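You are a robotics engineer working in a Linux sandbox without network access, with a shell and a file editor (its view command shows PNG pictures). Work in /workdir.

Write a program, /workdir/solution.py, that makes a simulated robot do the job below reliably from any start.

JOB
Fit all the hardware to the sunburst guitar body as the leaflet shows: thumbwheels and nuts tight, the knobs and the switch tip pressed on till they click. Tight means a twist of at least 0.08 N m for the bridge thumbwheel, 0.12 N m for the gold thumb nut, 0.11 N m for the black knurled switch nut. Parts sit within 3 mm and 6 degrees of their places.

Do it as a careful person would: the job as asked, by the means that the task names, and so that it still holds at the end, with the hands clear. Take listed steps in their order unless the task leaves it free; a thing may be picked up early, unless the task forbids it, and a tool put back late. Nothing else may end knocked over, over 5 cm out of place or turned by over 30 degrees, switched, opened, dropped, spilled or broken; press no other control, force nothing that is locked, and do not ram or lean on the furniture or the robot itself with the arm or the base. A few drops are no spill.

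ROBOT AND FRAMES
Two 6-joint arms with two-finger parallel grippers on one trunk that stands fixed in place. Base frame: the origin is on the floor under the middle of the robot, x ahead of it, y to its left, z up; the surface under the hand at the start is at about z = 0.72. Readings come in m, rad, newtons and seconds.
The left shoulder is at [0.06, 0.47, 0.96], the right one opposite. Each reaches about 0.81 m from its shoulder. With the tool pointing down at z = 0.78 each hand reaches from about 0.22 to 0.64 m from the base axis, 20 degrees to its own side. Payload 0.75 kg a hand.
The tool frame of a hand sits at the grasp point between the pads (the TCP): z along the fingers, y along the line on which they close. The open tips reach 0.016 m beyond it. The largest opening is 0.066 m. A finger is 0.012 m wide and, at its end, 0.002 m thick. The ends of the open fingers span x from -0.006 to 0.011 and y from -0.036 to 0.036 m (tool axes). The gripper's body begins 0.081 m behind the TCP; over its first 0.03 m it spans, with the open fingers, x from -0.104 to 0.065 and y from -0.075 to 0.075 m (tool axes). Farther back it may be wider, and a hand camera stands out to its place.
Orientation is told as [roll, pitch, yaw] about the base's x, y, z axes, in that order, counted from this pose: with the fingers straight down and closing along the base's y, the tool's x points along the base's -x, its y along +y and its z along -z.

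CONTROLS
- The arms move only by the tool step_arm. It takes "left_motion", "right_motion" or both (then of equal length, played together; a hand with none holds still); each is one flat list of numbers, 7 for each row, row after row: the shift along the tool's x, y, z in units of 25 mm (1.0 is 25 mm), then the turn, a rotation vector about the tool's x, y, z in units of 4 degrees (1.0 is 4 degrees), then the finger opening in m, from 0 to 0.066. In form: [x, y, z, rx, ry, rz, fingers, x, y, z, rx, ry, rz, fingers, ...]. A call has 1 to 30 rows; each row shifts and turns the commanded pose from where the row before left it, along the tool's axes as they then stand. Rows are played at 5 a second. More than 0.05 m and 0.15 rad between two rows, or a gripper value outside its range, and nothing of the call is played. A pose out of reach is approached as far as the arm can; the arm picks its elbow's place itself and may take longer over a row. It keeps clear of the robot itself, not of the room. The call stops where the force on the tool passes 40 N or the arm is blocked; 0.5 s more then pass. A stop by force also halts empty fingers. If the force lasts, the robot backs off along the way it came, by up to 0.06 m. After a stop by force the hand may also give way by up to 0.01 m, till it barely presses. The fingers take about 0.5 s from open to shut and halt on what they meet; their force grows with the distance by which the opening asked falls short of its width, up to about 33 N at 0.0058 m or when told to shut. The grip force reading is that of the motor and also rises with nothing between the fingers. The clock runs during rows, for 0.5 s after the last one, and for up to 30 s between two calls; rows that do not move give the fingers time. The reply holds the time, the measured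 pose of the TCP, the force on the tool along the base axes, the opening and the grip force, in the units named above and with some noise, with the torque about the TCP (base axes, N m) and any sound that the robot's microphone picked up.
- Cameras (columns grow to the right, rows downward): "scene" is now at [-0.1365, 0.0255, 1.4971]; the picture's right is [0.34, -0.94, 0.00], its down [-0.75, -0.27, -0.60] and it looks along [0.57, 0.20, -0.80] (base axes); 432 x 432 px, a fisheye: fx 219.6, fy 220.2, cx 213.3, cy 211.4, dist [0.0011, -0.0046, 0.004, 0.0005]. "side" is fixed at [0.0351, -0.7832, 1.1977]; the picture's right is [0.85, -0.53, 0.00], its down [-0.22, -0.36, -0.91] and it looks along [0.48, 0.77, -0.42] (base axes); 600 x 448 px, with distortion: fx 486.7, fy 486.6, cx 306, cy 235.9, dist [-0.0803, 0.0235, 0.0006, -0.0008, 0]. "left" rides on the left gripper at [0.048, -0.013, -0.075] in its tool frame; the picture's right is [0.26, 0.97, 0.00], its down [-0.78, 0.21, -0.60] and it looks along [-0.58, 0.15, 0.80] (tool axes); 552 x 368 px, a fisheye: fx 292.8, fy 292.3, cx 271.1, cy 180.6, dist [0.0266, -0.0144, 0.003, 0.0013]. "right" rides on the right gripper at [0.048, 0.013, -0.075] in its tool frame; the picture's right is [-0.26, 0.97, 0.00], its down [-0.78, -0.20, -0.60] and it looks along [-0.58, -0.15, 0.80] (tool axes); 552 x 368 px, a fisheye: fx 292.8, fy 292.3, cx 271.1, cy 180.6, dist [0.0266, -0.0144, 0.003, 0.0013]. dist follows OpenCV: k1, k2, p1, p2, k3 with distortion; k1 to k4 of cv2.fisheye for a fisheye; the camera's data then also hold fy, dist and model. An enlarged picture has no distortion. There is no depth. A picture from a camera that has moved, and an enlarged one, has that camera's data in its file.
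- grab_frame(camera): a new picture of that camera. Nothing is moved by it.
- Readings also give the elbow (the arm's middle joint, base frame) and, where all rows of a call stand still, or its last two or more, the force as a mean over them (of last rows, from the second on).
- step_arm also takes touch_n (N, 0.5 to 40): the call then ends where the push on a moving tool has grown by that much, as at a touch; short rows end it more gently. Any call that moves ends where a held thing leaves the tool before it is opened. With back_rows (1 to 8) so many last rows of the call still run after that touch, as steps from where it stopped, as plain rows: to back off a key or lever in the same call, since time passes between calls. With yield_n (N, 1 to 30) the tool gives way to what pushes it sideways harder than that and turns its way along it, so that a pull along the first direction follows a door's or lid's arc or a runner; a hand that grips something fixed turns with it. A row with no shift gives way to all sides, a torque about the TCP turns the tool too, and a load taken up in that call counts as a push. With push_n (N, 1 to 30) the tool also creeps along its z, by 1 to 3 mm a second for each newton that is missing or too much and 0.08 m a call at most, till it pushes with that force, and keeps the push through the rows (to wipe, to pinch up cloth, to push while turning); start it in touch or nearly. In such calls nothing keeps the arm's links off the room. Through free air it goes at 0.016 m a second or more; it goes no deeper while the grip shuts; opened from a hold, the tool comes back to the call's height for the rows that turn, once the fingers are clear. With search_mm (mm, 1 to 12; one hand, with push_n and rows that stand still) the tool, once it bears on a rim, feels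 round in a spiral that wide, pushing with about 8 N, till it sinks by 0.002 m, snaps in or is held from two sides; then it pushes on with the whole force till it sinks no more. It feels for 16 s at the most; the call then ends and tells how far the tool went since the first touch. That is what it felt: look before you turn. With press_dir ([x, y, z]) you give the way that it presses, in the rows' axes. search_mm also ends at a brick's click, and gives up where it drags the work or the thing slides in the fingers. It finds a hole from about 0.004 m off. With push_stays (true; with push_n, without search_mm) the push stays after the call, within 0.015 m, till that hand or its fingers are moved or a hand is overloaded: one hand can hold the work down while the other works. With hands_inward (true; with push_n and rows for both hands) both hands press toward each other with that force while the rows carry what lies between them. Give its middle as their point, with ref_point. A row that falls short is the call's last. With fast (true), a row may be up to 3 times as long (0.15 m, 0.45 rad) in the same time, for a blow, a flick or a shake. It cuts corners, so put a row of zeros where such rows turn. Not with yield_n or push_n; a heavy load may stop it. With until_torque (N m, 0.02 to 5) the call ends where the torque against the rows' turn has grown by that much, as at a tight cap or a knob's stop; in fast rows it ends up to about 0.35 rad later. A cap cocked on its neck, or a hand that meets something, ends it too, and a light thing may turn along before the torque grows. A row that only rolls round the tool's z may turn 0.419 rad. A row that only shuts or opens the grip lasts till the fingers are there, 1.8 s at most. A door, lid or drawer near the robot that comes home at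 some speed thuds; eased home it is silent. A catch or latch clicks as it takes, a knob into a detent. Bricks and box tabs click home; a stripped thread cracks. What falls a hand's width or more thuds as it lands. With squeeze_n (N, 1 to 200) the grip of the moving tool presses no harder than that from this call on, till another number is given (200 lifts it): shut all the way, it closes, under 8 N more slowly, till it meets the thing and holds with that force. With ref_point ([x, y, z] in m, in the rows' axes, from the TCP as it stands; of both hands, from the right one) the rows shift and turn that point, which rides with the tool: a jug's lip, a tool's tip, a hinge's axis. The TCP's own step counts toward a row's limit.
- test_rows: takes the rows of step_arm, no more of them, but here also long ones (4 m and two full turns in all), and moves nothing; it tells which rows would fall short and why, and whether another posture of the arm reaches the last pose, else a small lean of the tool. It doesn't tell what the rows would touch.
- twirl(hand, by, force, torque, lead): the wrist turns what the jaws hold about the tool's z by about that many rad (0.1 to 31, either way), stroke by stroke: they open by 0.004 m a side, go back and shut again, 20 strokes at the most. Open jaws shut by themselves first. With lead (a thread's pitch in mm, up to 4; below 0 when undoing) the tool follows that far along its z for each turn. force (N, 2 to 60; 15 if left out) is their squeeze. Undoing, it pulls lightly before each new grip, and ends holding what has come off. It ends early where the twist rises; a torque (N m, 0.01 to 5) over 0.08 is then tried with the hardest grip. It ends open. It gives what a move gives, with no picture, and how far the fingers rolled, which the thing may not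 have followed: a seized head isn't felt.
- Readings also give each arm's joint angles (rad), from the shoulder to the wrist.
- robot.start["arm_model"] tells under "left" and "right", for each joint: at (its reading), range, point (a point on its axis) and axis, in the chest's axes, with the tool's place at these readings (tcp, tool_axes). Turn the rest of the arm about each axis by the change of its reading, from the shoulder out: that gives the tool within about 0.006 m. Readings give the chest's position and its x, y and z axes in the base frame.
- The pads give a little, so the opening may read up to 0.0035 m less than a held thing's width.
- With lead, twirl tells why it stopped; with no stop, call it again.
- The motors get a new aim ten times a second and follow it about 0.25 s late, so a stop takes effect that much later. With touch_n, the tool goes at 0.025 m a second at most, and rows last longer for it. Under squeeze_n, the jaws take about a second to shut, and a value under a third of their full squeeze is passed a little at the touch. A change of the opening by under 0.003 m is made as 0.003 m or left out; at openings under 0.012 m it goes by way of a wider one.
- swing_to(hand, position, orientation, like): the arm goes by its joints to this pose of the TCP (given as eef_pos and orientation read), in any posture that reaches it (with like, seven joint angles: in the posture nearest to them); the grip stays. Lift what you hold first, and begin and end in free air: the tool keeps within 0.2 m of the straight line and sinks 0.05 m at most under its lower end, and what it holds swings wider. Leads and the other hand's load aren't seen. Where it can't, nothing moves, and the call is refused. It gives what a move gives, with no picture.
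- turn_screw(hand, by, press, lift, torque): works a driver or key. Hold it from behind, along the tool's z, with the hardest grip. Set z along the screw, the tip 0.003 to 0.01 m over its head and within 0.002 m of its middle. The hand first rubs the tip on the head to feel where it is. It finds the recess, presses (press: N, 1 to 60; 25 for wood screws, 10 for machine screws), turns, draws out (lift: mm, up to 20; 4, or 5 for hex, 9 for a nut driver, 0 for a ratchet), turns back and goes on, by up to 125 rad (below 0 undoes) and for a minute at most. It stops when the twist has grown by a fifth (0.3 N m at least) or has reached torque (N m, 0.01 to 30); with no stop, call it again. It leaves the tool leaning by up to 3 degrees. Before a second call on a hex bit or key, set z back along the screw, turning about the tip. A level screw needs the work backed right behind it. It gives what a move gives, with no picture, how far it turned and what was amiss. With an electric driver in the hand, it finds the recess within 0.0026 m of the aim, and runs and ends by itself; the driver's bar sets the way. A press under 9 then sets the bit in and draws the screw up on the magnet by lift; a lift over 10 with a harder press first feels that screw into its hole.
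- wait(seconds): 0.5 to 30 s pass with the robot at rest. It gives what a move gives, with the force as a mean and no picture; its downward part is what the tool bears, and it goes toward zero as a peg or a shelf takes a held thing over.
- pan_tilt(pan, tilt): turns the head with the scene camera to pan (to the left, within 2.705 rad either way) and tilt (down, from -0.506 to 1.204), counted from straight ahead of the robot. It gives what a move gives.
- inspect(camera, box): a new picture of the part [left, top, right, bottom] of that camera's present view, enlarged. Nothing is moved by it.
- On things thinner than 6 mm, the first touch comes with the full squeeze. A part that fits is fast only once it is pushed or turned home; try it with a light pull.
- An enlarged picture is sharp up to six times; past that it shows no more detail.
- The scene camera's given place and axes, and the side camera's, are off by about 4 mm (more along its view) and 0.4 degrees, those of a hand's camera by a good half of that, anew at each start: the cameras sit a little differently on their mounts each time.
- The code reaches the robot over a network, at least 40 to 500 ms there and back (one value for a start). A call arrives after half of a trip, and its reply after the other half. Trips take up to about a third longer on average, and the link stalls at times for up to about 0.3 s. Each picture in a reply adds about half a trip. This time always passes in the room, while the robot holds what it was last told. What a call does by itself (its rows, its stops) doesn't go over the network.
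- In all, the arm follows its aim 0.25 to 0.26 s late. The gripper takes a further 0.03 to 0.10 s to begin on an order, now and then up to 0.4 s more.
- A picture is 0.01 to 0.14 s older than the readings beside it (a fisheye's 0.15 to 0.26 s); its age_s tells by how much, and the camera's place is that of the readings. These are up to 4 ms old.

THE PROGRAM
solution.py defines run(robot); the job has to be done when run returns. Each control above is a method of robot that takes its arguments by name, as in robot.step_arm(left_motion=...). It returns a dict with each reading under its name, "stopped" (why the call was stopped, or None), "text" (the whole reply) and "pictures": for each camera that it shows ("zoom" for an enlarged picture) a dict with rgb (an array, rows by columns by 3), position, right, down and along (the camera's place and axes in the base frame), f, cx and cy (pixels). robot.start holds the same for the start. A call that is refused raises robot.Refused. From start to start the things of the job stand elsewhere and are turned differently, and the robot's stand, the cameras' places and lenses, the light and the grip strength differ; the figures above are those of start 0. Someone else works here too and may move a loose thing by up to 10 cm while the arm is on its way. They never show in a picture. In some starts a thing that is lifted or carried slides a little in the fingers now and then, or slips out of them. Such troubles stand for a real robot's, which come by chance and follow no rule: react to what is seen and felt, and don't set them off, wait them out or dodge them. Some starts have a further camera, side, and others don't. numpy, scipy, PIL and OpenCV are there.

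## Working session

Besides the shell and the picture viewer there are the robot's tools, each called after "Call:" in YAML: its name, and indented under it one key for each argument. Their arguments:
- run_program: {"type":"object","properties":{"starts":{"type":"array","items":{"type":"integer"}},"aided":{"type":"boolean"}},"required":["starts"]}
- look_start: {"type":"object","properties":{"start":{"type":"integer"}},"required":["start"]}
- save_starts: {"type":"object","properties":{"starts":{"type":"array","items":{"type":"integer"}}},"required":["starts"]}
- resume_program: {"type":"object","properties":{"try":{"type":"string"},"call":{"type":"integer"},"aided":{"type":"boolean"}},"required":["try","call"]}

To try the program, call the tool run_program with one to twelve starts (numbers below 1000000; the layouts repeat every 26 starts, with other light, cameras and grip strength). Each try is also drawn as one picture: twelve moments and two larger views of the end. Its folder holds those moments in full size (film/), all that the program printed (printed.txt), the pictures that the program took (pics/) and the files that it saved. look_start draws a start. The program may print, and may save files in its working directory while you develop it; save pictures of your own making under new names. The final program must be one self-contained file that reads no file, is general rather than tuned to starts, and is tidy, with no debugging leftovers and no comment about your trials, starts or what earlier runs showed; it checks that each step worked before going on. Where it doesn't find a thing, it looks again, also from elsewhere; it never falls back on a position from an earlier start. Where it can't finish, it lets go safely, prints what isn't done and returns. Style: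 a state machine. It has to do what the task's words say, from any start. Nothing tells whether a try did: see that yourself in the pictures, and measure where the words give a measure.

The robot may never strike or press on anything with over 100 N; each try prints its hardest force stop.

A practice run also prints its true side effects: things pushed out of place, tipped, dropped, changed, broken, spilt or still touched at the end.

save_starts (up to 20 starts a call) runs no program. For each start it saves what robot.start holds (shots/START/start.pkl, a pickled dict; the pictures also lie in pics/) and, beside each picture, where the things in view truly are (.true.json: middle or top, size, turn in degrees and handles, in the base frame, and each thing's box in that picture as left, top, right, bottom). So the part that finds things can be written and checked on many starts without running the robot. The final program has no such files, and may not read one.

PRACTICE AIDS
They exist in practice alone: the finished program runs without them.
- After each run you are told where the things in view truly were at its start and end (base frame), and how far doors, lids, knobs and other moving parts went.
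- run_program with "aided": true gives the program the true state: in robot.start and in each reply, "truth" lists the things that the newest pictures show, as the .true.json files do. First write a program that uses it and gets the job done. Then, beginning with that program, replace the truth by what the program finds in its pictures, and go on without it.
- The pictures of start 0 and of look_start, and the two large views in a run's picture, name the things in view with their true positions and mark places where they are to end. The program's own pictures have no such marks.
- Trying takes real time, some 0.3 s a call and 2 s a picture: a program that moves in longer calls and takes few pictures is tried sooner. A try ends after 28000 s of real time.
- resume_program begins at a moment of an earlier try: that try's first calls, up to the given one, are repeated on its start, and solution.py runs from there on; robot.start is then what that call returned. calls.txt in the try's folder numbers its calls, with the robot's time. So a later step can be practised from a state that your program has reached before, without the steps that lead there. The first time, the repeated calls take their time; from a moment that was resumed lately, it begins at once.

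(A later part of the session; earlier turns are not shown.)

```bash
cd /workdir; for r in 015_start11 015_start35 016_start10 016_start7; do echo == $r; grep "STROKE\|STATUS\|PLAN\|held\|heard" runs/$r/log.txt | cut -c1-170 | head -60; done
```

```text
== 015_start11
== 015_start35
== 016_start10
PLAN washer right True 1.74 tilt 15 end [ 86.2 -90.9   3. ]
held True 0.0304 [  1.2  -0.   -0.3  52.9  48.6 -12.7]
R t 65.5 rows 18 miss [-46.  -54.4   2.9 -30.7   6.5 212.9] F [ 0.5 -1.   0.1] Mz 0.03 gap 0 stopped in row 13 (right hand): the held thing left the tool; the commanded p
STATUS hover xyz [-2.3 -0.6 23.9] axis [ 0.7 -0.1] yaw 0.0872
STATUS near xyz [ 1.  -0.5 24.2] axis [-0.1  0.1] yaw -0.472
STATUS ready xyz [ 2.2 -0.7 22.8] axis [-0.8  0.2] yaw 0.083
STATUS peck xyz [ 8.9  0.1 14.6] axis [-2.4 -0.2] yaw 0.133
STATUS wiggle xyz [10.6  0.2 11.1] axis [-2.5 -0.2] yaw 0.136
STATUS ready xyz [ 8.2  0.3 11.7] axis [-2.4 -0.3] yaw -0.0341
STATUS peck xyz [ 3.9  0.3 11.4] axis [-0.7 -0.1] yaw -0.0176
STATUS wiggle xyz [ 1.7  0.1 11.4] axis [-0.2  0.3] yaw 0.224
STATUS ready xyz [-1.1  0.2 11.9] axis [0.7 0.1] yaw 0.222
STATUS peck xyz [0.4 0.6 9.4] axis [ 0.1 -0.1] yaw 0.0557
STATUS wiggle xyz [0.7 0.5 8.7] axis [-0.2 -0. ] yaw -0.167
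STATUS ready xyz [-3.1  0.5  8.7] axis [ 0.8 -0.1] yaw -0.101
STATUS peck xyz [0.6 0.7 2.5] axis [-0.1 -0.1] yaw -0.107
STATUS half xyz [1.  0.6 2. ] axis [-0.3 -0. ] yaw 0.0937
STATUS down xyz [1.  0.6 2.1] axis [-0.3 -0. ] yaw 0.0932
STATUS left xyz [ 0.3 20.   3.3] axis [-0.2 -0.4] yaw 1.69
PLAN switch nut right False 0.000687 tilt 0 end [-90. -68.   0.]
held True 0.0156 [ 2.1  0.   0.3  4.7 -5.6  7.4]
PLAN switch nut left True 3.41 tilt 28 end [ 86.2 -90.9   1.6]
held True 0.0158 [ -0.7  -0.   -0.4  -5.9 -16.1   5.6]
STATUS hover xyz [ 2.2 -2.8 30.5] axis [0.3 0.2] yaw -0.344
STATUS near xyz [-1.4  1.7 13. ] axis [0.6 0.1] yaw -0.903
STATUS ready xyz [ 0.3 -0.5 12.3] axis [0.1 0.1] yaw 0.283
STATUS peck xyz [-0.5  0.1  7.6] axis [-2.3  0.9] yaw 0.472
STROKE 0 turned 54 total 0.15 ok True xyz -0.31 0.98 7.33 stop False
STROKE 1 turned 54 total 0.30 ok True xyz -0.08 0.98 6.99 stop False
STROKE 2 turned 54 total 0.45 ok True xyz -0.32 1.02 7.02 stop False
STROKE 3 turned 54 total 0.60 ok True xyz -0.33 0.98 6.87 stop False
STROKE 4 turned 54 total 0.75 ok True xyz 0.01 0.72 6.47 stop False
STROKE 5 turned 54 total 0.90 ok True xyz -0.22 0.92 6.48 stop False
STROKE 6 turned 54 total 1.05 ok True xyz -0.26 0.97 6.40 stop False
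STROKE 7 turned 54 total 1.20 ok True xyz -0.11 0.88 6.12 stop False
STROKE 8 turned 54 total 1.35 ok True xyz 0.01 0.97 5.84 stop False
STROKE 9 turned 54 total 1.50 ok True xyz -0.07 0.79 5.69 stop False
STROKE 10 turned 54 total 1.65 ok True xyz -0.05 0.70 5.62 stop False
STROKE 11 turned 54 total 1.80 ok True xyz -0.52 0.95 5.74 stop False
STROKE 12 turned 54 total 1.95 ok True xyz 0.01 0.94 5.18 stop False
STROKE 13 turned 54 total 2.10 ok True xyz -0.01 0.75 5.04 stop False
STROKE 14 turned 54 total 2.25 ok True xyz -0.33 1.02 5.16 stop False
STROKE 15 turned 54 total 2.40 ok True xyz -0.35 0.97 4.99 stop False
STROKE 16 turned 54 total 2.55 ok True xyz -0.42 0.99 4.89 stop False
STROKE 17 turned 54 total 2.70 ok True xyz -0.39 0.97 4.72 stop False
STROKE 18 turned 54 total 2.85 ok True xyz -0.40 0.97 4.60 stop False
STROKE 19 turned 54 total 3.00 ok True xyz -0.24 0.95 4.27 stop False
STROKE 20 turned 54 total 3.15 ok True xyz -0.00 0.64 3.78 stop False
STROKE 21 turned 54 total 3.30 ok True xyz -0.73 1.00 4.31 stop False
STROKE 22 turned 54 total 3.46 ok True xyz -0.77 0.95 4.14 stop False
STROKE 23 turned 54 total 3.61 ok True xyz -0.77 1.00 3.96 stop False
STROKE 24 turned 54 total 3.76 ok True xyz -1.16 1.04 4.03 stop False
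STATUS left xyz [-2.4  0.4  5.1] axis [0.3 0.9] yaw -0.00522
== 016_start7
PLAN thumbwheel right False 0.235 tilt 0 end [-102.   16.    0.]
held True 0.0176 [ 0.5  0.  -1.3  2.3 17.9 -0.8]
PLAN thumbwheel left True 0.000869 tilt 0 end [-37.1 102.    2. ]
held True 0.0168 [ 0.9 -0.2 -0.4 18.6 24.2  0.2]
STATUS hover xyz [ 1.  -1.8 42.1] axis [0.2 0.5] yaw 0.35
STATUS near xyz [-0.  -0.3 31.1] axis [0.2 0.3] yaw 0.0326
STATUS ready xyz [-0.9  0.2 23.5] axis [-0.1  0.2] yaw -0.06
STATUS peck xyz [-0.7 -0.4 20.1] axis [0.3 0.2] yaw -0.141
STATUS wiggle xyz [-0.6 -0.4 18.5] axis [ 0.1 -0.2] yaw 0.176
STATUS half xyz [-0.7 -0.5 11.2] axis [ 0.3 -0.2] yaw 0.233
STATUS down xyz [-1.3 -0.9  6.6] axis [0.7 0.1] yaw 0.187
STROKE 0 turned 282 total 0.78 ok True xyz 0.22 -0.19 3.62 stop False
STROKE 1 turned 282 total 1.57 ok True xyz 0.18 -0.14 2.96 stop False
STROKE 2 turned 282 total 2.35 ok True xyz 0.21 -0.15 2.37 stop False
STROKE 3 turned 280 total 3.13 ok True xyz 0.20 -0.13 1.80 stop False
STROKE 4 turned 10 total 3.15 ok True xyz 0.21 -0.13 1.80 stop True
STROKE 5 turned 16 total 3.20 ok True xyz 0.18 -0.10 1.79 stop True
L t 207 rows 16 touch [-11.6  -0.8  -1.9  16.2  23.2   0.8] F [-0.5 -1.3  1.3] Mz 0.03 gap 0 stopped in row 16 (left hand): the held thing left the tool; the commanded po
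STROKE 6 turned 282 total 3.98 ok False xyz 0.00 0.00 1.79 stop True
STATUS left xyz [5.3 3.2 6. ] axis [1.3 0.2] yaw -4.09e-11
PLAN tailpiece right False 0.269 tilt 8 end [-54.  28.   0.]
held True 0.0182 [-1.  -0.5  0.2 38.  -7.4 -9. ]
PLAN tailpiece left True 0.319 tilt 8 end [ -0.  149.2   3.5]
held True 0.0182 [  1.3   0.5  -0.9 -32.    3.2   5.4]
STATUS hover xyz [ 0.4  0.8 43.8] axis [0.2 0.3] yaw 0.12
STATUS near xyz [-0.1 -1.8 31.1] axis [0.1 0.2] yaw 0.0477
STATUS ready xyz [ 0.3 -0.9 23.7] axis [-0.   0.3] yaw 0.142
STATUS peck xyz [ 0.9 -0.6 22. ] axis [-0.4  0.2] yaw -0.108
STATUS wiggle xyz [ 2.6 -1.8 22. ] axis [-0.7  0.3] yaw -0.163
STATUS ready xyz [-0.3 -0.4 22.3] axis [ 0.1 -0.2] yaw -0.197
STATUS peck xyz [-0.3 -0.5 22. ] axis [-0.2 -0.1] yaw -0.204
STATUS wiggle xyz [ 2.3 -0.8 21.9] axis [-0.3  0.2] yaw -0.014
STATUS ready xyz [ 0.9  0.8 22.4] axis [ 0.1 -0.3] yaw 0.0324
STATUS peck xyz [ 0.3  0.3 21.9] axis [-0.1  0.2] yaw 0.216
STATUS wiggle xyz [ 1.8 -0.6 22.1] axis [-0.1  0.2] yaw 0.0427
STATUS ready xyz [ 1.  -1.9 25. ] axis [-0.3  0.3] yaw -0.194
STATUS peck xyz [-1.  -0.2 22.1] axis [-0.   0.2] yaw 0.17
STATUS wiggle xyz [-1.   1.2 21.9] axis [-0.1 -0.2] yaw 0.211
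STATUS ready xyz [-1.8  0.8 24.8] axis [ 0.2 -0.1] yaw -0.279
STATUS peck xyz [-0.1 -0.7 21.9] axis [-0.   0.1] yaw 0.173
STATUS wiggle xyz [ 0.8 -0.1 21.9] axis [-0.1 -0.1] yaw 0.529
STATUS ready xyz [-0.2 -0.1 23.4] axis [ 0.3 -0.2] yaw 0.227
STATUS peck xyz [ 0.7  0.1 21.8] axis [-0.2 -0.2] yaw -0.089
STATUS wiggle xyz [ 0.9  0.6 21.9] axis [-0.2 -0. ] yaw 0.133
STATUS half xyz [ 2.  -1.  21.7] axis [-0.3  0.3] yaw 0.0619
STATUS down xyz [ 3.9 -3.1 12. ] axis [-10.4   0.7] yaw -0.204
STATUS left xyz [ 3.9 -2.9  2. ] axis [ 0.2 -9.9] yaw -0.827
PLAN thumb nut right False 1.23e-06 tilt 0 end [-102.   16.    0.]
held True 0.0143 [ 1.  -0.   0.7 -4.4  5.8  1.7]
PLAN thumb nut left True 0.14 tilt 0 end [-41.1 149.2  15. ]
held True 0.0146 [ 1.2 -0.  -0.6  6.3  0.7  3.6]
STATUS hover xyz [-0.8 -1.7 44.3] axis [0.5 0.2] yaw 0.071
STATUS near xyz [ 2.   1.  26.8] axis [-0.5 -0.1] yaw 0.0883
STATUS ready xyz [-0.7  0.2 25.5] axis [ 0.3 -0.1] yaw -0.171
STATUS peck xyz [-0.1 -1.1 20.1] axis [0.1 0.3] yaw -0.111
STROKE 0 turned 282 total 0.78 ok False xyz 0.00 0.00 20.10 stop False
STROKE 1 turned 282 total 1.57 ok False xyz 0.00 0.00 20.10 stop False
STROKE 2 turned 282 total 2.35 ok False xyz 0.00 0.00 20.10 stop False
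STROKE 3 turned 282 total 3.13 ok False xyz 0.00 0.00 20.10 stop False
STROKE 4 turned 282 total 3.92 ok False xyz 0.00 0.00 20.10 stop Falsegrep: runs/015_start11/log.txt: No such file or directory
grep: runs/015_start35/log.txt: No such file or directory
```

```bash
cd /workdir; ls start0/pics; cat runs/016_start10/printed.txt | tail -30; cat runs/016_start10/calls.txt | tail -12 | cut -c1-200
```

```text
000_left.json
000_left.png
000_right.json
000_right.png
000_scene.json
000_scene.png
000_side.json
000_side.png
257 434.6 s step_arm
258 437.1 s step_arm
259 438.8 s step_arm
260 441.7 s step_arm
261 441.8 s inspect
262 443.2 s step_arm
263 445.1 s step_arm
264 445.3 s grab_frame
265 445.6 s inspect
266 452.5 s step_arm
267 453.6 s step_arm
268 454.7 s step_arm
```

```bash
cd /workdir; ls runs/015_start11 runs/014_start33; for r in 014_start111 014_start33 014_start59 014_start7 014_start85 015_start11 015_start35; do echo == $r; grep "STROKE\|STATUS\|PLAN\|heard" runs/$r/printed.txt | cut -c1-130 | head -24; done
```

```text
runs/014_start33:
calls.txt
film
film.png
log.txt
o
pics
printed.txt
solution.py
v

runs/015_start11:
calls.txt
data.pkl
film
film.png
pics
printed.txt
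solution.py
== 014_start111
== 014_start33
== 014_start59
== 014_start7
== 014_start85
== 015_start11
== 015_start35
```

```bash
cd /workdir; grep -n "tailpiece left" -A75 runs/016_start7/log.txt | cut -c1-200 | sed -n 22,76p; ls runs/016_start7/o | sed -n 55,80p | tr '\n' ' '
```

```text
292-L t 270 rows 2 touch [-0.3 -0.6 -0.2 -3.  -0.4 -0.4] F [-2.   3.2  5.6] Mz 0.02 gap 18.2   
293-L t 271 rows 6 miss [-1.1  1.4 -6.7 10.5  2.7  0.3] F [ 1.5 -2.1 -5. ] Mz 0.04 gap 18.2   
294-picture 57 left 350 
295-  update 57 doubt 2.92 body 0.25/846 board 0.00/75 by [-2.4 -0.5 -1.9] [ 0.2  0.2 -0.2]
296-  update 57 doubt 1.33 board 0.13/79 by [ 0.1 -0.1  0.5] [-0. -0.  0.]
297-  update 57 doubt 6.69 part 0.80/1544 by [-0.1  0.2  0.4] [ 1.4 -0.1 -0. ]
298-held True 0.0182 [  1.3   0.5  -0.9 -32.    3.2   5.4]
299-L t 276 rows 18 miss [ -1.    0.7   2.4 -14.6  -0.7  -0.3] F [ 5.5 -6.8 -2.5] Mz 0.04 gap 18.2   
300-L t 277 rows 3 miss [0.3 1.  1.3 1.6 2.5 1.6] F [-0.3  2.3  0.7] Mz 0.03 gap 18.2   
301-picture 58 left 293 
302-  update 58 doubt 2.3 body 0.08/688 board 0.33/65 by [-1.1  1.5 -2.4] [ 0.3  0.1 -0.2]
303-  update 58 doubt 1.49 board 0.49/71 by [-0.3  0.3 -0.3] [0.1 0.1 0. ]
304-picture 59 left 348 
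305-  update 59 doubt 1.89 body 0.05/502 by [-0.2  0.2 -0.4] [ 0.  0. -0.]
306-  update 59 doubt 0.829 part 0.85/1536 by [-0.   0.   0.1] [-0.3  0.1  0. ]
307-STATUS hover xyz [ 0.4  0.8 43.8] axis [0.2 0.3] yaw 0.12
308-L t 279 rows 6 miss [-0.  -1.8  2.1 -1.1  0.2  0.6] F [-0.6  0.8  1.2] Mz 0.02 gap 18.2   
309-picture 60 left 348 
310-  update 60 doubt 1.6 body 0.08/374 by [-0.2  0.4 -0.6] [0.1 0.1 0. ]
311-  update 60 doubt 0.823 part 0.85/1537 by [-0.  -0.   0.1] [-0.1  0.1  0. ]
312-STATUS near xyz [-0.1 -1.8 31.1] axis [0.1 0.2] yaw 0.0477
313-L t 281 rows 6 miss [ 0.3 -0.8 -0.5 -4.5 -0.8  2.4] F [ 1.  -1.5  2.1] Mz 0.03 gap 18.2   
314-picture 61 left 346 
315-  update 61 doubt 1.8 body 0.08/342 by [-0.4  0.5 -0.8] [0.1 0.1 0. ]
316-  update 61 doubt 0.818 part 0.85/1529 by [-0.  0.  0.] [-0.1  0.   0. ]
317-STATUS ready xyz [ 0.3 -0.9 23.7] axis [-0.   0.3] yaw 0.142
318-L t 283 rows 6 touch [ 0.8 -0.5  2.2 -2.6 -2.6 -1. ] F [-4.5  3.9  5.2] Mz 0.01 gap 18.2   
319-picture 62 left 346 
320-  update 62 doubt 1.88 body 0.08/347 by [-0.3  0.5 -0.6] [0.1 0.1 0. ]
321-  update 62 doubt 0.819 part 0.85/1531 by [-0. -0.  0.] [-0.  -0.2 -0.1]
322-STATUS peck xyz [ 0.9 -0.6 22. ] axis [-0.4  0.2] yaw -0.108
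323-L t 287 rows 13 touch [ 2.4 -1.8  2.2 -5.2 -9.3 -2.2] F [-3.7  3.4  2.4] Mz 0.00 gap 18.2   
324-picture 63 left 347 
325-  update 63 doubt 1.97 body 0.08/342 by [-0.4  0.4 -0.7] [0.1 0.1 0. ]
326-  update 63 doubt 0.818 part 0.85/1536 by [-0. -0.  0.] [ 0.  -0.2 -0. ]
327-STATUS wiggle xyz [ 2.6 -1.8 22. ] axis [-0.7  0.3] yaw -0.163
328-L t 288 rows 3 miss [-0.2 -0.4 -1.9  2.4  1.9 -3.5] F [-0.6 -0.8 -4.5] Mz -0.03 gap 18.2   
329-picture 64 left 345 
330-  update 64 doubt 1.97 body 0.08/341 by [-0.4  0.5 -0.7] [0.1 0.1 0. ]
331-  update 64 doubt 0.812 part 0.85/1528 by [-0. -0.  0.] [ 0.1 -0.   0. ]
332-STATUS ready xyz [-0.3 -0.4 22.3] axis [ 0.1 -0.2] yaw -0.197
333-L t 290 rows 6 touch [-0.3 -0.5  2.1  2.3 -1.1 -4.4] F [-1.9  1.   5.4] Mz 0.00 gap 18.2   
334-picture 65 left 345 
335-  update 65 doubt 2.03 body 0.08/342 by [-0.4  0.6 -0.8] [0.1 0.1 0. ]
336-  update 65 doubt 0.812 part 0.87/1531 by [-0.  -0.   0.1] [-0.  -0.2  0. ]
337-STATUS peck xyz [-0.3 -0.5 22. ] axis [-0.2 -0.1] yaw -0.204
338-L t 294 rows 13 touch [ 2.3 -0.7  2.1 -3.8 -4.3 -0.3] F [-3.1  3.7  1.7] Mz -0.02 gap 18.2   
339-picture 66 left 345 
340-  update 66 doubt 2.1 body 0.09/331 by [-0.4  0.5 -0.7] [0.1 0.1 0. ]
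341-  update 66 doubt 0.812 part 0.87/1534 by [-0. -0.  0.] [-0. -0.  0.]
342-STATUS wiggle xyz [ 2.3 -0.8 21.9] axis [-0.3  0.2] yaw -0.014
343-L t 295 rows 3 miss [ 1.   0.7 -1.8  5.1  2.   0.4] F [ 1.7 -1.4 -4.7] Mz 0.00 gap 18.2   
344-picture 67 left 345 
345-  update 67 doubt 2.11 body 0.08/327 by [-0.4  0.5 -0.7] [0.1 0.1 0. ]
346-  update 67 doubt 0.812 part 0.86/1532 by [-0. -0.  0.] [0. 0. 0.]
0055_tailpiece.jpg 0056_tailpiece.jpg 0057_tailpiece.jpg 0058_tailpiece.jpg 0059_tailpiece.jpg 0060_tailpiece.jpg 0061_tailpiece.jpg 0062_tailpiece.jpg 0063_tailpiece.jpg 0064_tailpiece.jpg 0065_tailpiece.jpg 0066_tailpiece.jpg 0067_tailpiece.jpg 0068_tailpiece.jpg 0069_tailpiece.jpg 0070_tailpiece.jpg 0071_tailpiece.jpg 0072_tailpiece.jpg 0073_tailpiece.jpg 0074_tailpiece.jpg 0075_tailpiece.jpg 0076_tailpiece.jpg 0077_tailpiece.jpg 0078_tailpiece.jpg 0079_tailpiece.jpg 0080_tailpiece.jpg 
```

```bash
cd /workdir; for r in 014_start111 014_start33 014_start59 014_start7 014_start85; do echo == $r; grep "STROKE\|STATUS\|PLAN\|heard" runs/$r/log.txt | cut -c1-150 | grep -v "hover\|near" | head -22; done
```

```text
== 014_start111
PLAN washer right True 0.207 tilt 8 end [ 86.2 -90.9   2.5]
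STATUS blind 26 xyz [-4.3  0.3 17.3] axis [ 1.3 -0.2] yaw 0.131
STATUS seen 26 xyz [-4.4  0.5 17.3] axis [ 1.3 -0.1] yaw 0.144
STATUS blind 15 xyz [-3.6 -0.1  9.5] axis [0.8 0. ] yaw -0.332
STATUS seen 15 xyz [-3.8  0.   9.3] axis [ 0.3 -0.2] yaw -0.332
STATUS blind 12 xyz [-2.8 -1.3  7.4] axis [ 0.7 -0.3] yaw -0.158
STATUS seen 12 xyz [-3.1 -1.3  7.1] axis [ 0.7 -0.3] yaw -0.154
STATUS blind 10 xyz [-1.9 -1.1  7.3] axis [ 0.4 -0.1] yaw -0.0726
STATUS seen 10 xyz [-2.4 -0.9  7. ] axis [ 0.5 -0.1] yaw -0.0608
STATUS blind 7 xyz [ 0.3 -1.5  6.9] axis [0.3 0. ] yaw -0.0254
STATUS seen 7 xyz [ 1.5 -1.7  6.9] axis [-1.5 -1.1] yaw -0.0493
STATUS blind 3 xyz [ 3.2 -1.6  7.3] axis [-0.8  0.1] yaw -0.207
STATUS seen 3 xyz [ 1.6 -1.5  4.9] axis [-0.7 -0. ] yaw -0.208
STATUS released xyz [ 5.  -3.3  5.8] axis [-1.3  0.4] yaw 0.032
STATUS left xyz [ 5.  -3.3  5.8] axis [-1.3  0.4] yaw 0.032
== 014_start33
PLAN tailpiece right False 0.268 tilt 8 end [-54.  28.   0.]
PLAN tailpiece left True 0.307 tilt 0 end [  0.  149.2   3. ]
STATUS blind 31 xyz [ 1.3 -1.1 32.5] axis [-0.4  0.3] yaw 0.0056
STATUS seen 31 xyz [ 1.3 -1.2 32.3] axis [-0.4  0.7] yaw 0.0166
STATUS blind 26 xyz [ 0.3  0.2 25.3] axis [-0.   0.1] yaw 0.133
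STATUS seen 26 xyz [ 0.3  0.  25.3] axis [-0.   0.3] yaw 0.125
STATUS blind 24 xyz [ 0.2 -0.2 25.2] axis [-0.   0.3] yaw 0.125
STATUS seen 24 xyz [ 0.2 -0.3 25.2] axis [-0.   0.4] yaw 0.127
STATUS blind 21 xyz [ 0.1  0.3 20.8] axis [-0.2 -0.2] yaw 0.00981
STATUS seen 21 xyz [ 0.1  0.2 20.8] axis [-0.3 -0.2] yaw 0.01
STATUS blind 18 xyz [ 0.2  0.4 17.7] axis [-0.2 -0.1] yaw -0.377
STATUS seen 18 xyz [ 0.4  0.5 17.8] axis [-0.3 -0. ] yaw -0.331
STATUS blind 12 xyz [-0.1  0.2 10.5] axis [ 0.3 -0.3] yaw -0.0483
STATUS seen 12 xyz [-0.1  0.1 10.5] axis [ 0.3 -0.1] yaw -0.0167
STATUS blind 6 xyz [-0.5  0.2  4.4] axis [ 0.4 -0.3] yaw 0.222
STATUS seen 6 xyz [-0.4  0.2  4.5] axis [ 0.3 -0. ] yaw 0.256
STATUS blind 2 xyz [0.8 0.  3.1] axis [-0.4  0.1] yaw -0.00483
STATUS seen 2 xyz [ 0.8 -0.1  3.3] axis [-0.8  0. ] yaw 0.0625
STATUS released xyz [ 0.5 -0.1  3.2] axis [-0.3 -0.9] yaw 0.0703
STATUS left xyz [0.6 0.  3. ] axis [-0.4 -1. ] yaw 0.0347
PLAN thumb nut right False 6.87e-07 tilt 0 end [-102.   16.    0.]
PLAN thumb nut left True 0.86 tilt 0 end [-41.1 149.2  15. ]
== 014_start59
PLAN black pickup left True 0.61 tilt 8 end [ -0.   46.1 -14. ]
STATUS blind 9 xyz [-2.4  1.7  2.5] axis [ 0.4 -0.6] yaw -0.0909
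STATUS seen 9 xyz [-2.2  1.9  2.1] axis [ 0.4 -0.7] yaw -0.0042
STATUS blind 4 xyz [-2.4  1.9  0.9] axis [ 0.1 -0.1] yaw -0.078
STATUS seen 4 xyz [-2.4  1.9  0.8] axis [ 0.2 -0.2] yaw -0.0818
STATUS blind 2 xyz [0.1 0.9 1.4] axis [ 0.1 -0.2] yaw 0.181
STATUS seen 2 xyz [-0.3  0.9  1.2] axis [ 0.3 -0.2] yaw 0.179
STATUS blind -1 xyz [-1.  -0.1 -2.8] axis [-0.   0.1] yaw 0.07
STATUS seen -1 xyz [-0.8  0.1 -3. ] axis [-0.1  0. ] yaw 0.0763
STATUS blind -4 xyz [-0.6 -0.  -4.1] axis [ 0.1 -0.3] yaw 0.0946
STATUS seen -4 xyz [-0.7 -0.  -4.4] axis [ 0.1 -0.3] yaw 0.0922
STATUS blind -10 xyz [-0.8 -0.1 -9.9] axis [ 0.  -0.1] yaw -0.00918
STATUS seen -10 xyz [ -0.7  -0.1 -10. ] axis [ 0.  -0.1] yaw 0.0134
STATUS blind -14 xyz [ -0.9  -0.  -13.2] axis [ 0.  -0.1] yaw 0.0295
STATUS seen -14 xyz [ -1.    0.  -13.4] axis [ 0.1 -0.1] yaw 0.0376
STATUS blind -17 xyz [ -0.6  -0.3 -13.7] axis [ 0. -0.] yaw -0.201
STATUS seen -17 xyz [ -0.7  -0.2 -13.9] axis [ 0.4 -0.1] yaw -0.222
STATUS released xyz [ -0.3   0.1 -13.7] axis [ 0.4 -0.1] yaw -0.204
STATUS left xyz [ -0.4   0.1 -13.7] axis [ 0.3 -0.2] yaw -0.214
PLAN copper coil left True 2.25 tilt 20 end [  0.   0. -14.]
STATUS blind 9 xyz [ 1.3 -2.7  0.5] axis [-0.5  0.7] yaw 0.299
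STATUS seen 9 xyz [ 1.4 -3.3 -0.2] axis [-0.3  0.8] yaw 0.569
== 014_start7
PLAN thumbwheel right False 0.232 tilt 0 end [-102.   16.    0.]
PLAN thumbwheel left True 0.000875 tilt 0 end [-37.1 102.    2. ]
STATUS blind 30 xyz [-1.5  1.5 28.5] axis [-0.1 -0.3] yaw -0.186
STATUS seen 30 xyz [-1.5  1.3 28.3] axis [-0.5 -0.6] yaw -0.203
STATUS blind 25 xyz [-1.8  0.5 22.4] axis [ 0.4 -0.1] yaw -0.312
STATUS seen 25 xyz [-2.2  0.6 22. ] axis [ 0.7 -0.3] yaw -0.301
STATUS blind 23 xyz [-1.8  0.4 21.1] axis [0.4 0.1] yaw 0.146
STATUS seen 23 xyz [-1.8  0.4 21.1] axis [ 0.3 -0.2] yaw 0.145
STATUS blind 20 xyz [ 0.4  0.2 21.1] axis [-0.3  0. ] yaw 0.00695
STATUS seen 20 xyz [ 0.3  0.4 20.9] axis [-0.3 -0.1] yaw 0.0179
STATUS blind 17 xyz [ 0.5  0.2 15.6] axis [ 0. -0.] yaw 0.0314
STATUS seen 17 xyz [ 0.3  0.2 15.4] axis [2.4 0.1] yaw 0.0318
STATUS blind 12 xyz [-0.7  0.1  8.4] axis [0.4 0.2] yaw 0.0831
STATUS seen 12 xyz [-0.9  0.1  8.3] axis [2.3 0.6] yaw 0.0749
STATUS blind 8 xyz [-0.2  0.2  7.3] axis [0.2 0. ] yaw 0.0783
STATUS seen 8 xyz [-0.3  0.1  7.4] axis [0.6 0.2] yaw 0.0722
STATUS blind 6 xyz [-0.1 -0.3  5.2] axis [-0.  -0.1] yaw 0.119
STATUS seen 6 xyz [-0.3 -0.4  5.2] axis [0.7 0. ] yaw 0.113
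STATUS twirl 0 xyz [0.6 0.  4.2] axis [-2.2 -1.9] yaw -25.1
STATUS twirl 1 xyz [1.  0.1 4.6] axis [-0.1 -0.4] yaw -25.1
STATUS twirl 2 xyz [1.  0.  4.1] axis [-0.   0.2] yaw -25.1
STATUS twirl 3 xyz [ 0.3 -0.5  5.5] axis [-1.5  1.4] yaw -25.1
== 014_start85
PLAN amber knob right False 0.000915 tilt 0 end [-102.   16.    0.]
PLAN amber knob left True 0.000166 tilt 0 end [-88.1  48.    2. ]
STATUS blind 22 xyz [-0.3 -0.3 21.8] axis [-0.2  0.1] yaw -0.0381
STATUS seen 22 xyz [-0.3 -0.3 21.8] axis [-0.1  0.1] yaw -0.0388
STATUS blind 17 xyz [ 0.3 -0.5 17.4] axis [-0.2  0.1] yaw -0.0164
STATUS seen 17 xyz [ 0.3 -0.5 17.4] axis [-0.3  0.2] yaw -0.0173
STATUS blind 15 xyz [-0.4 -0.2 13.1] axis [0.1 0.2] yaw -0.0186
STATUS seen 15 xyz [-0.4 -0.2 13. ] axis [0.1 0.2] yaw -0.0194
STATUS blind 12 xyz [-0.1 -0.2 11.3] axis [ 0.1 -0.1] yaw 0.0765
STATUS seen 12 xyz [-0.1 -0.2 11.3] axis [ 0.1 -0.2] yaw 0.0756
STATUS blind 10 xyz [-0.4 -0.4  8.6] axis [ 0.  -0.2] yaw -0.0231
STATUS seen 10 xyz [-0.4 -0.4  8.6] axis [-0.  -0.2] yaw -0.0239
STATUS blind 8 xyz [-0.4 -0.3  7.2] axis [0.1 0.1] yaw -0.126
STATUS seen 8 xyz [-0.5 -0.3  7.2] axis [0.1 0. ] yaw -0.127
STATUS blind 5 xyz [-0.3 -0.1  5. ] axis [ 0. -0.] yaw 0.277
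STATUS seen 5 xyz [-0.2 -0.1  4.9] axis [-0.1 -0. ] yaw 0.277
STATUS blind 2 xyz [ 0.2 -0.1  4.8] axis [-0.1  0. ] yaw -0.24
STATUS seen 2 xyz [ 0.2 -0.1  4.9] axis [-0.1 -0. ] yaw -0.24
STATUS blind 0 xyz [ 0.6 -0.2  4.6] axis [-0.2 -0. ] yaw -0.124
STATUS seen 0 xyz [ 0.7 -0.3  4.6] axis [-0.2  0. ] yaw -0.125
left t 146 6 miss [-0.  -0.1  6.9 -1.9 -0.6  3.2] dq [  0.1 -12.4  -0.8  -0.9  11.4  -2.4] F [-8.2 10.  23.5] gap 0.0228 None  heard: snap
STATUS blind -3 xyz [ 0.2 -0.1  3.9] axis [-0.1  0. ] yaw 0.158
```

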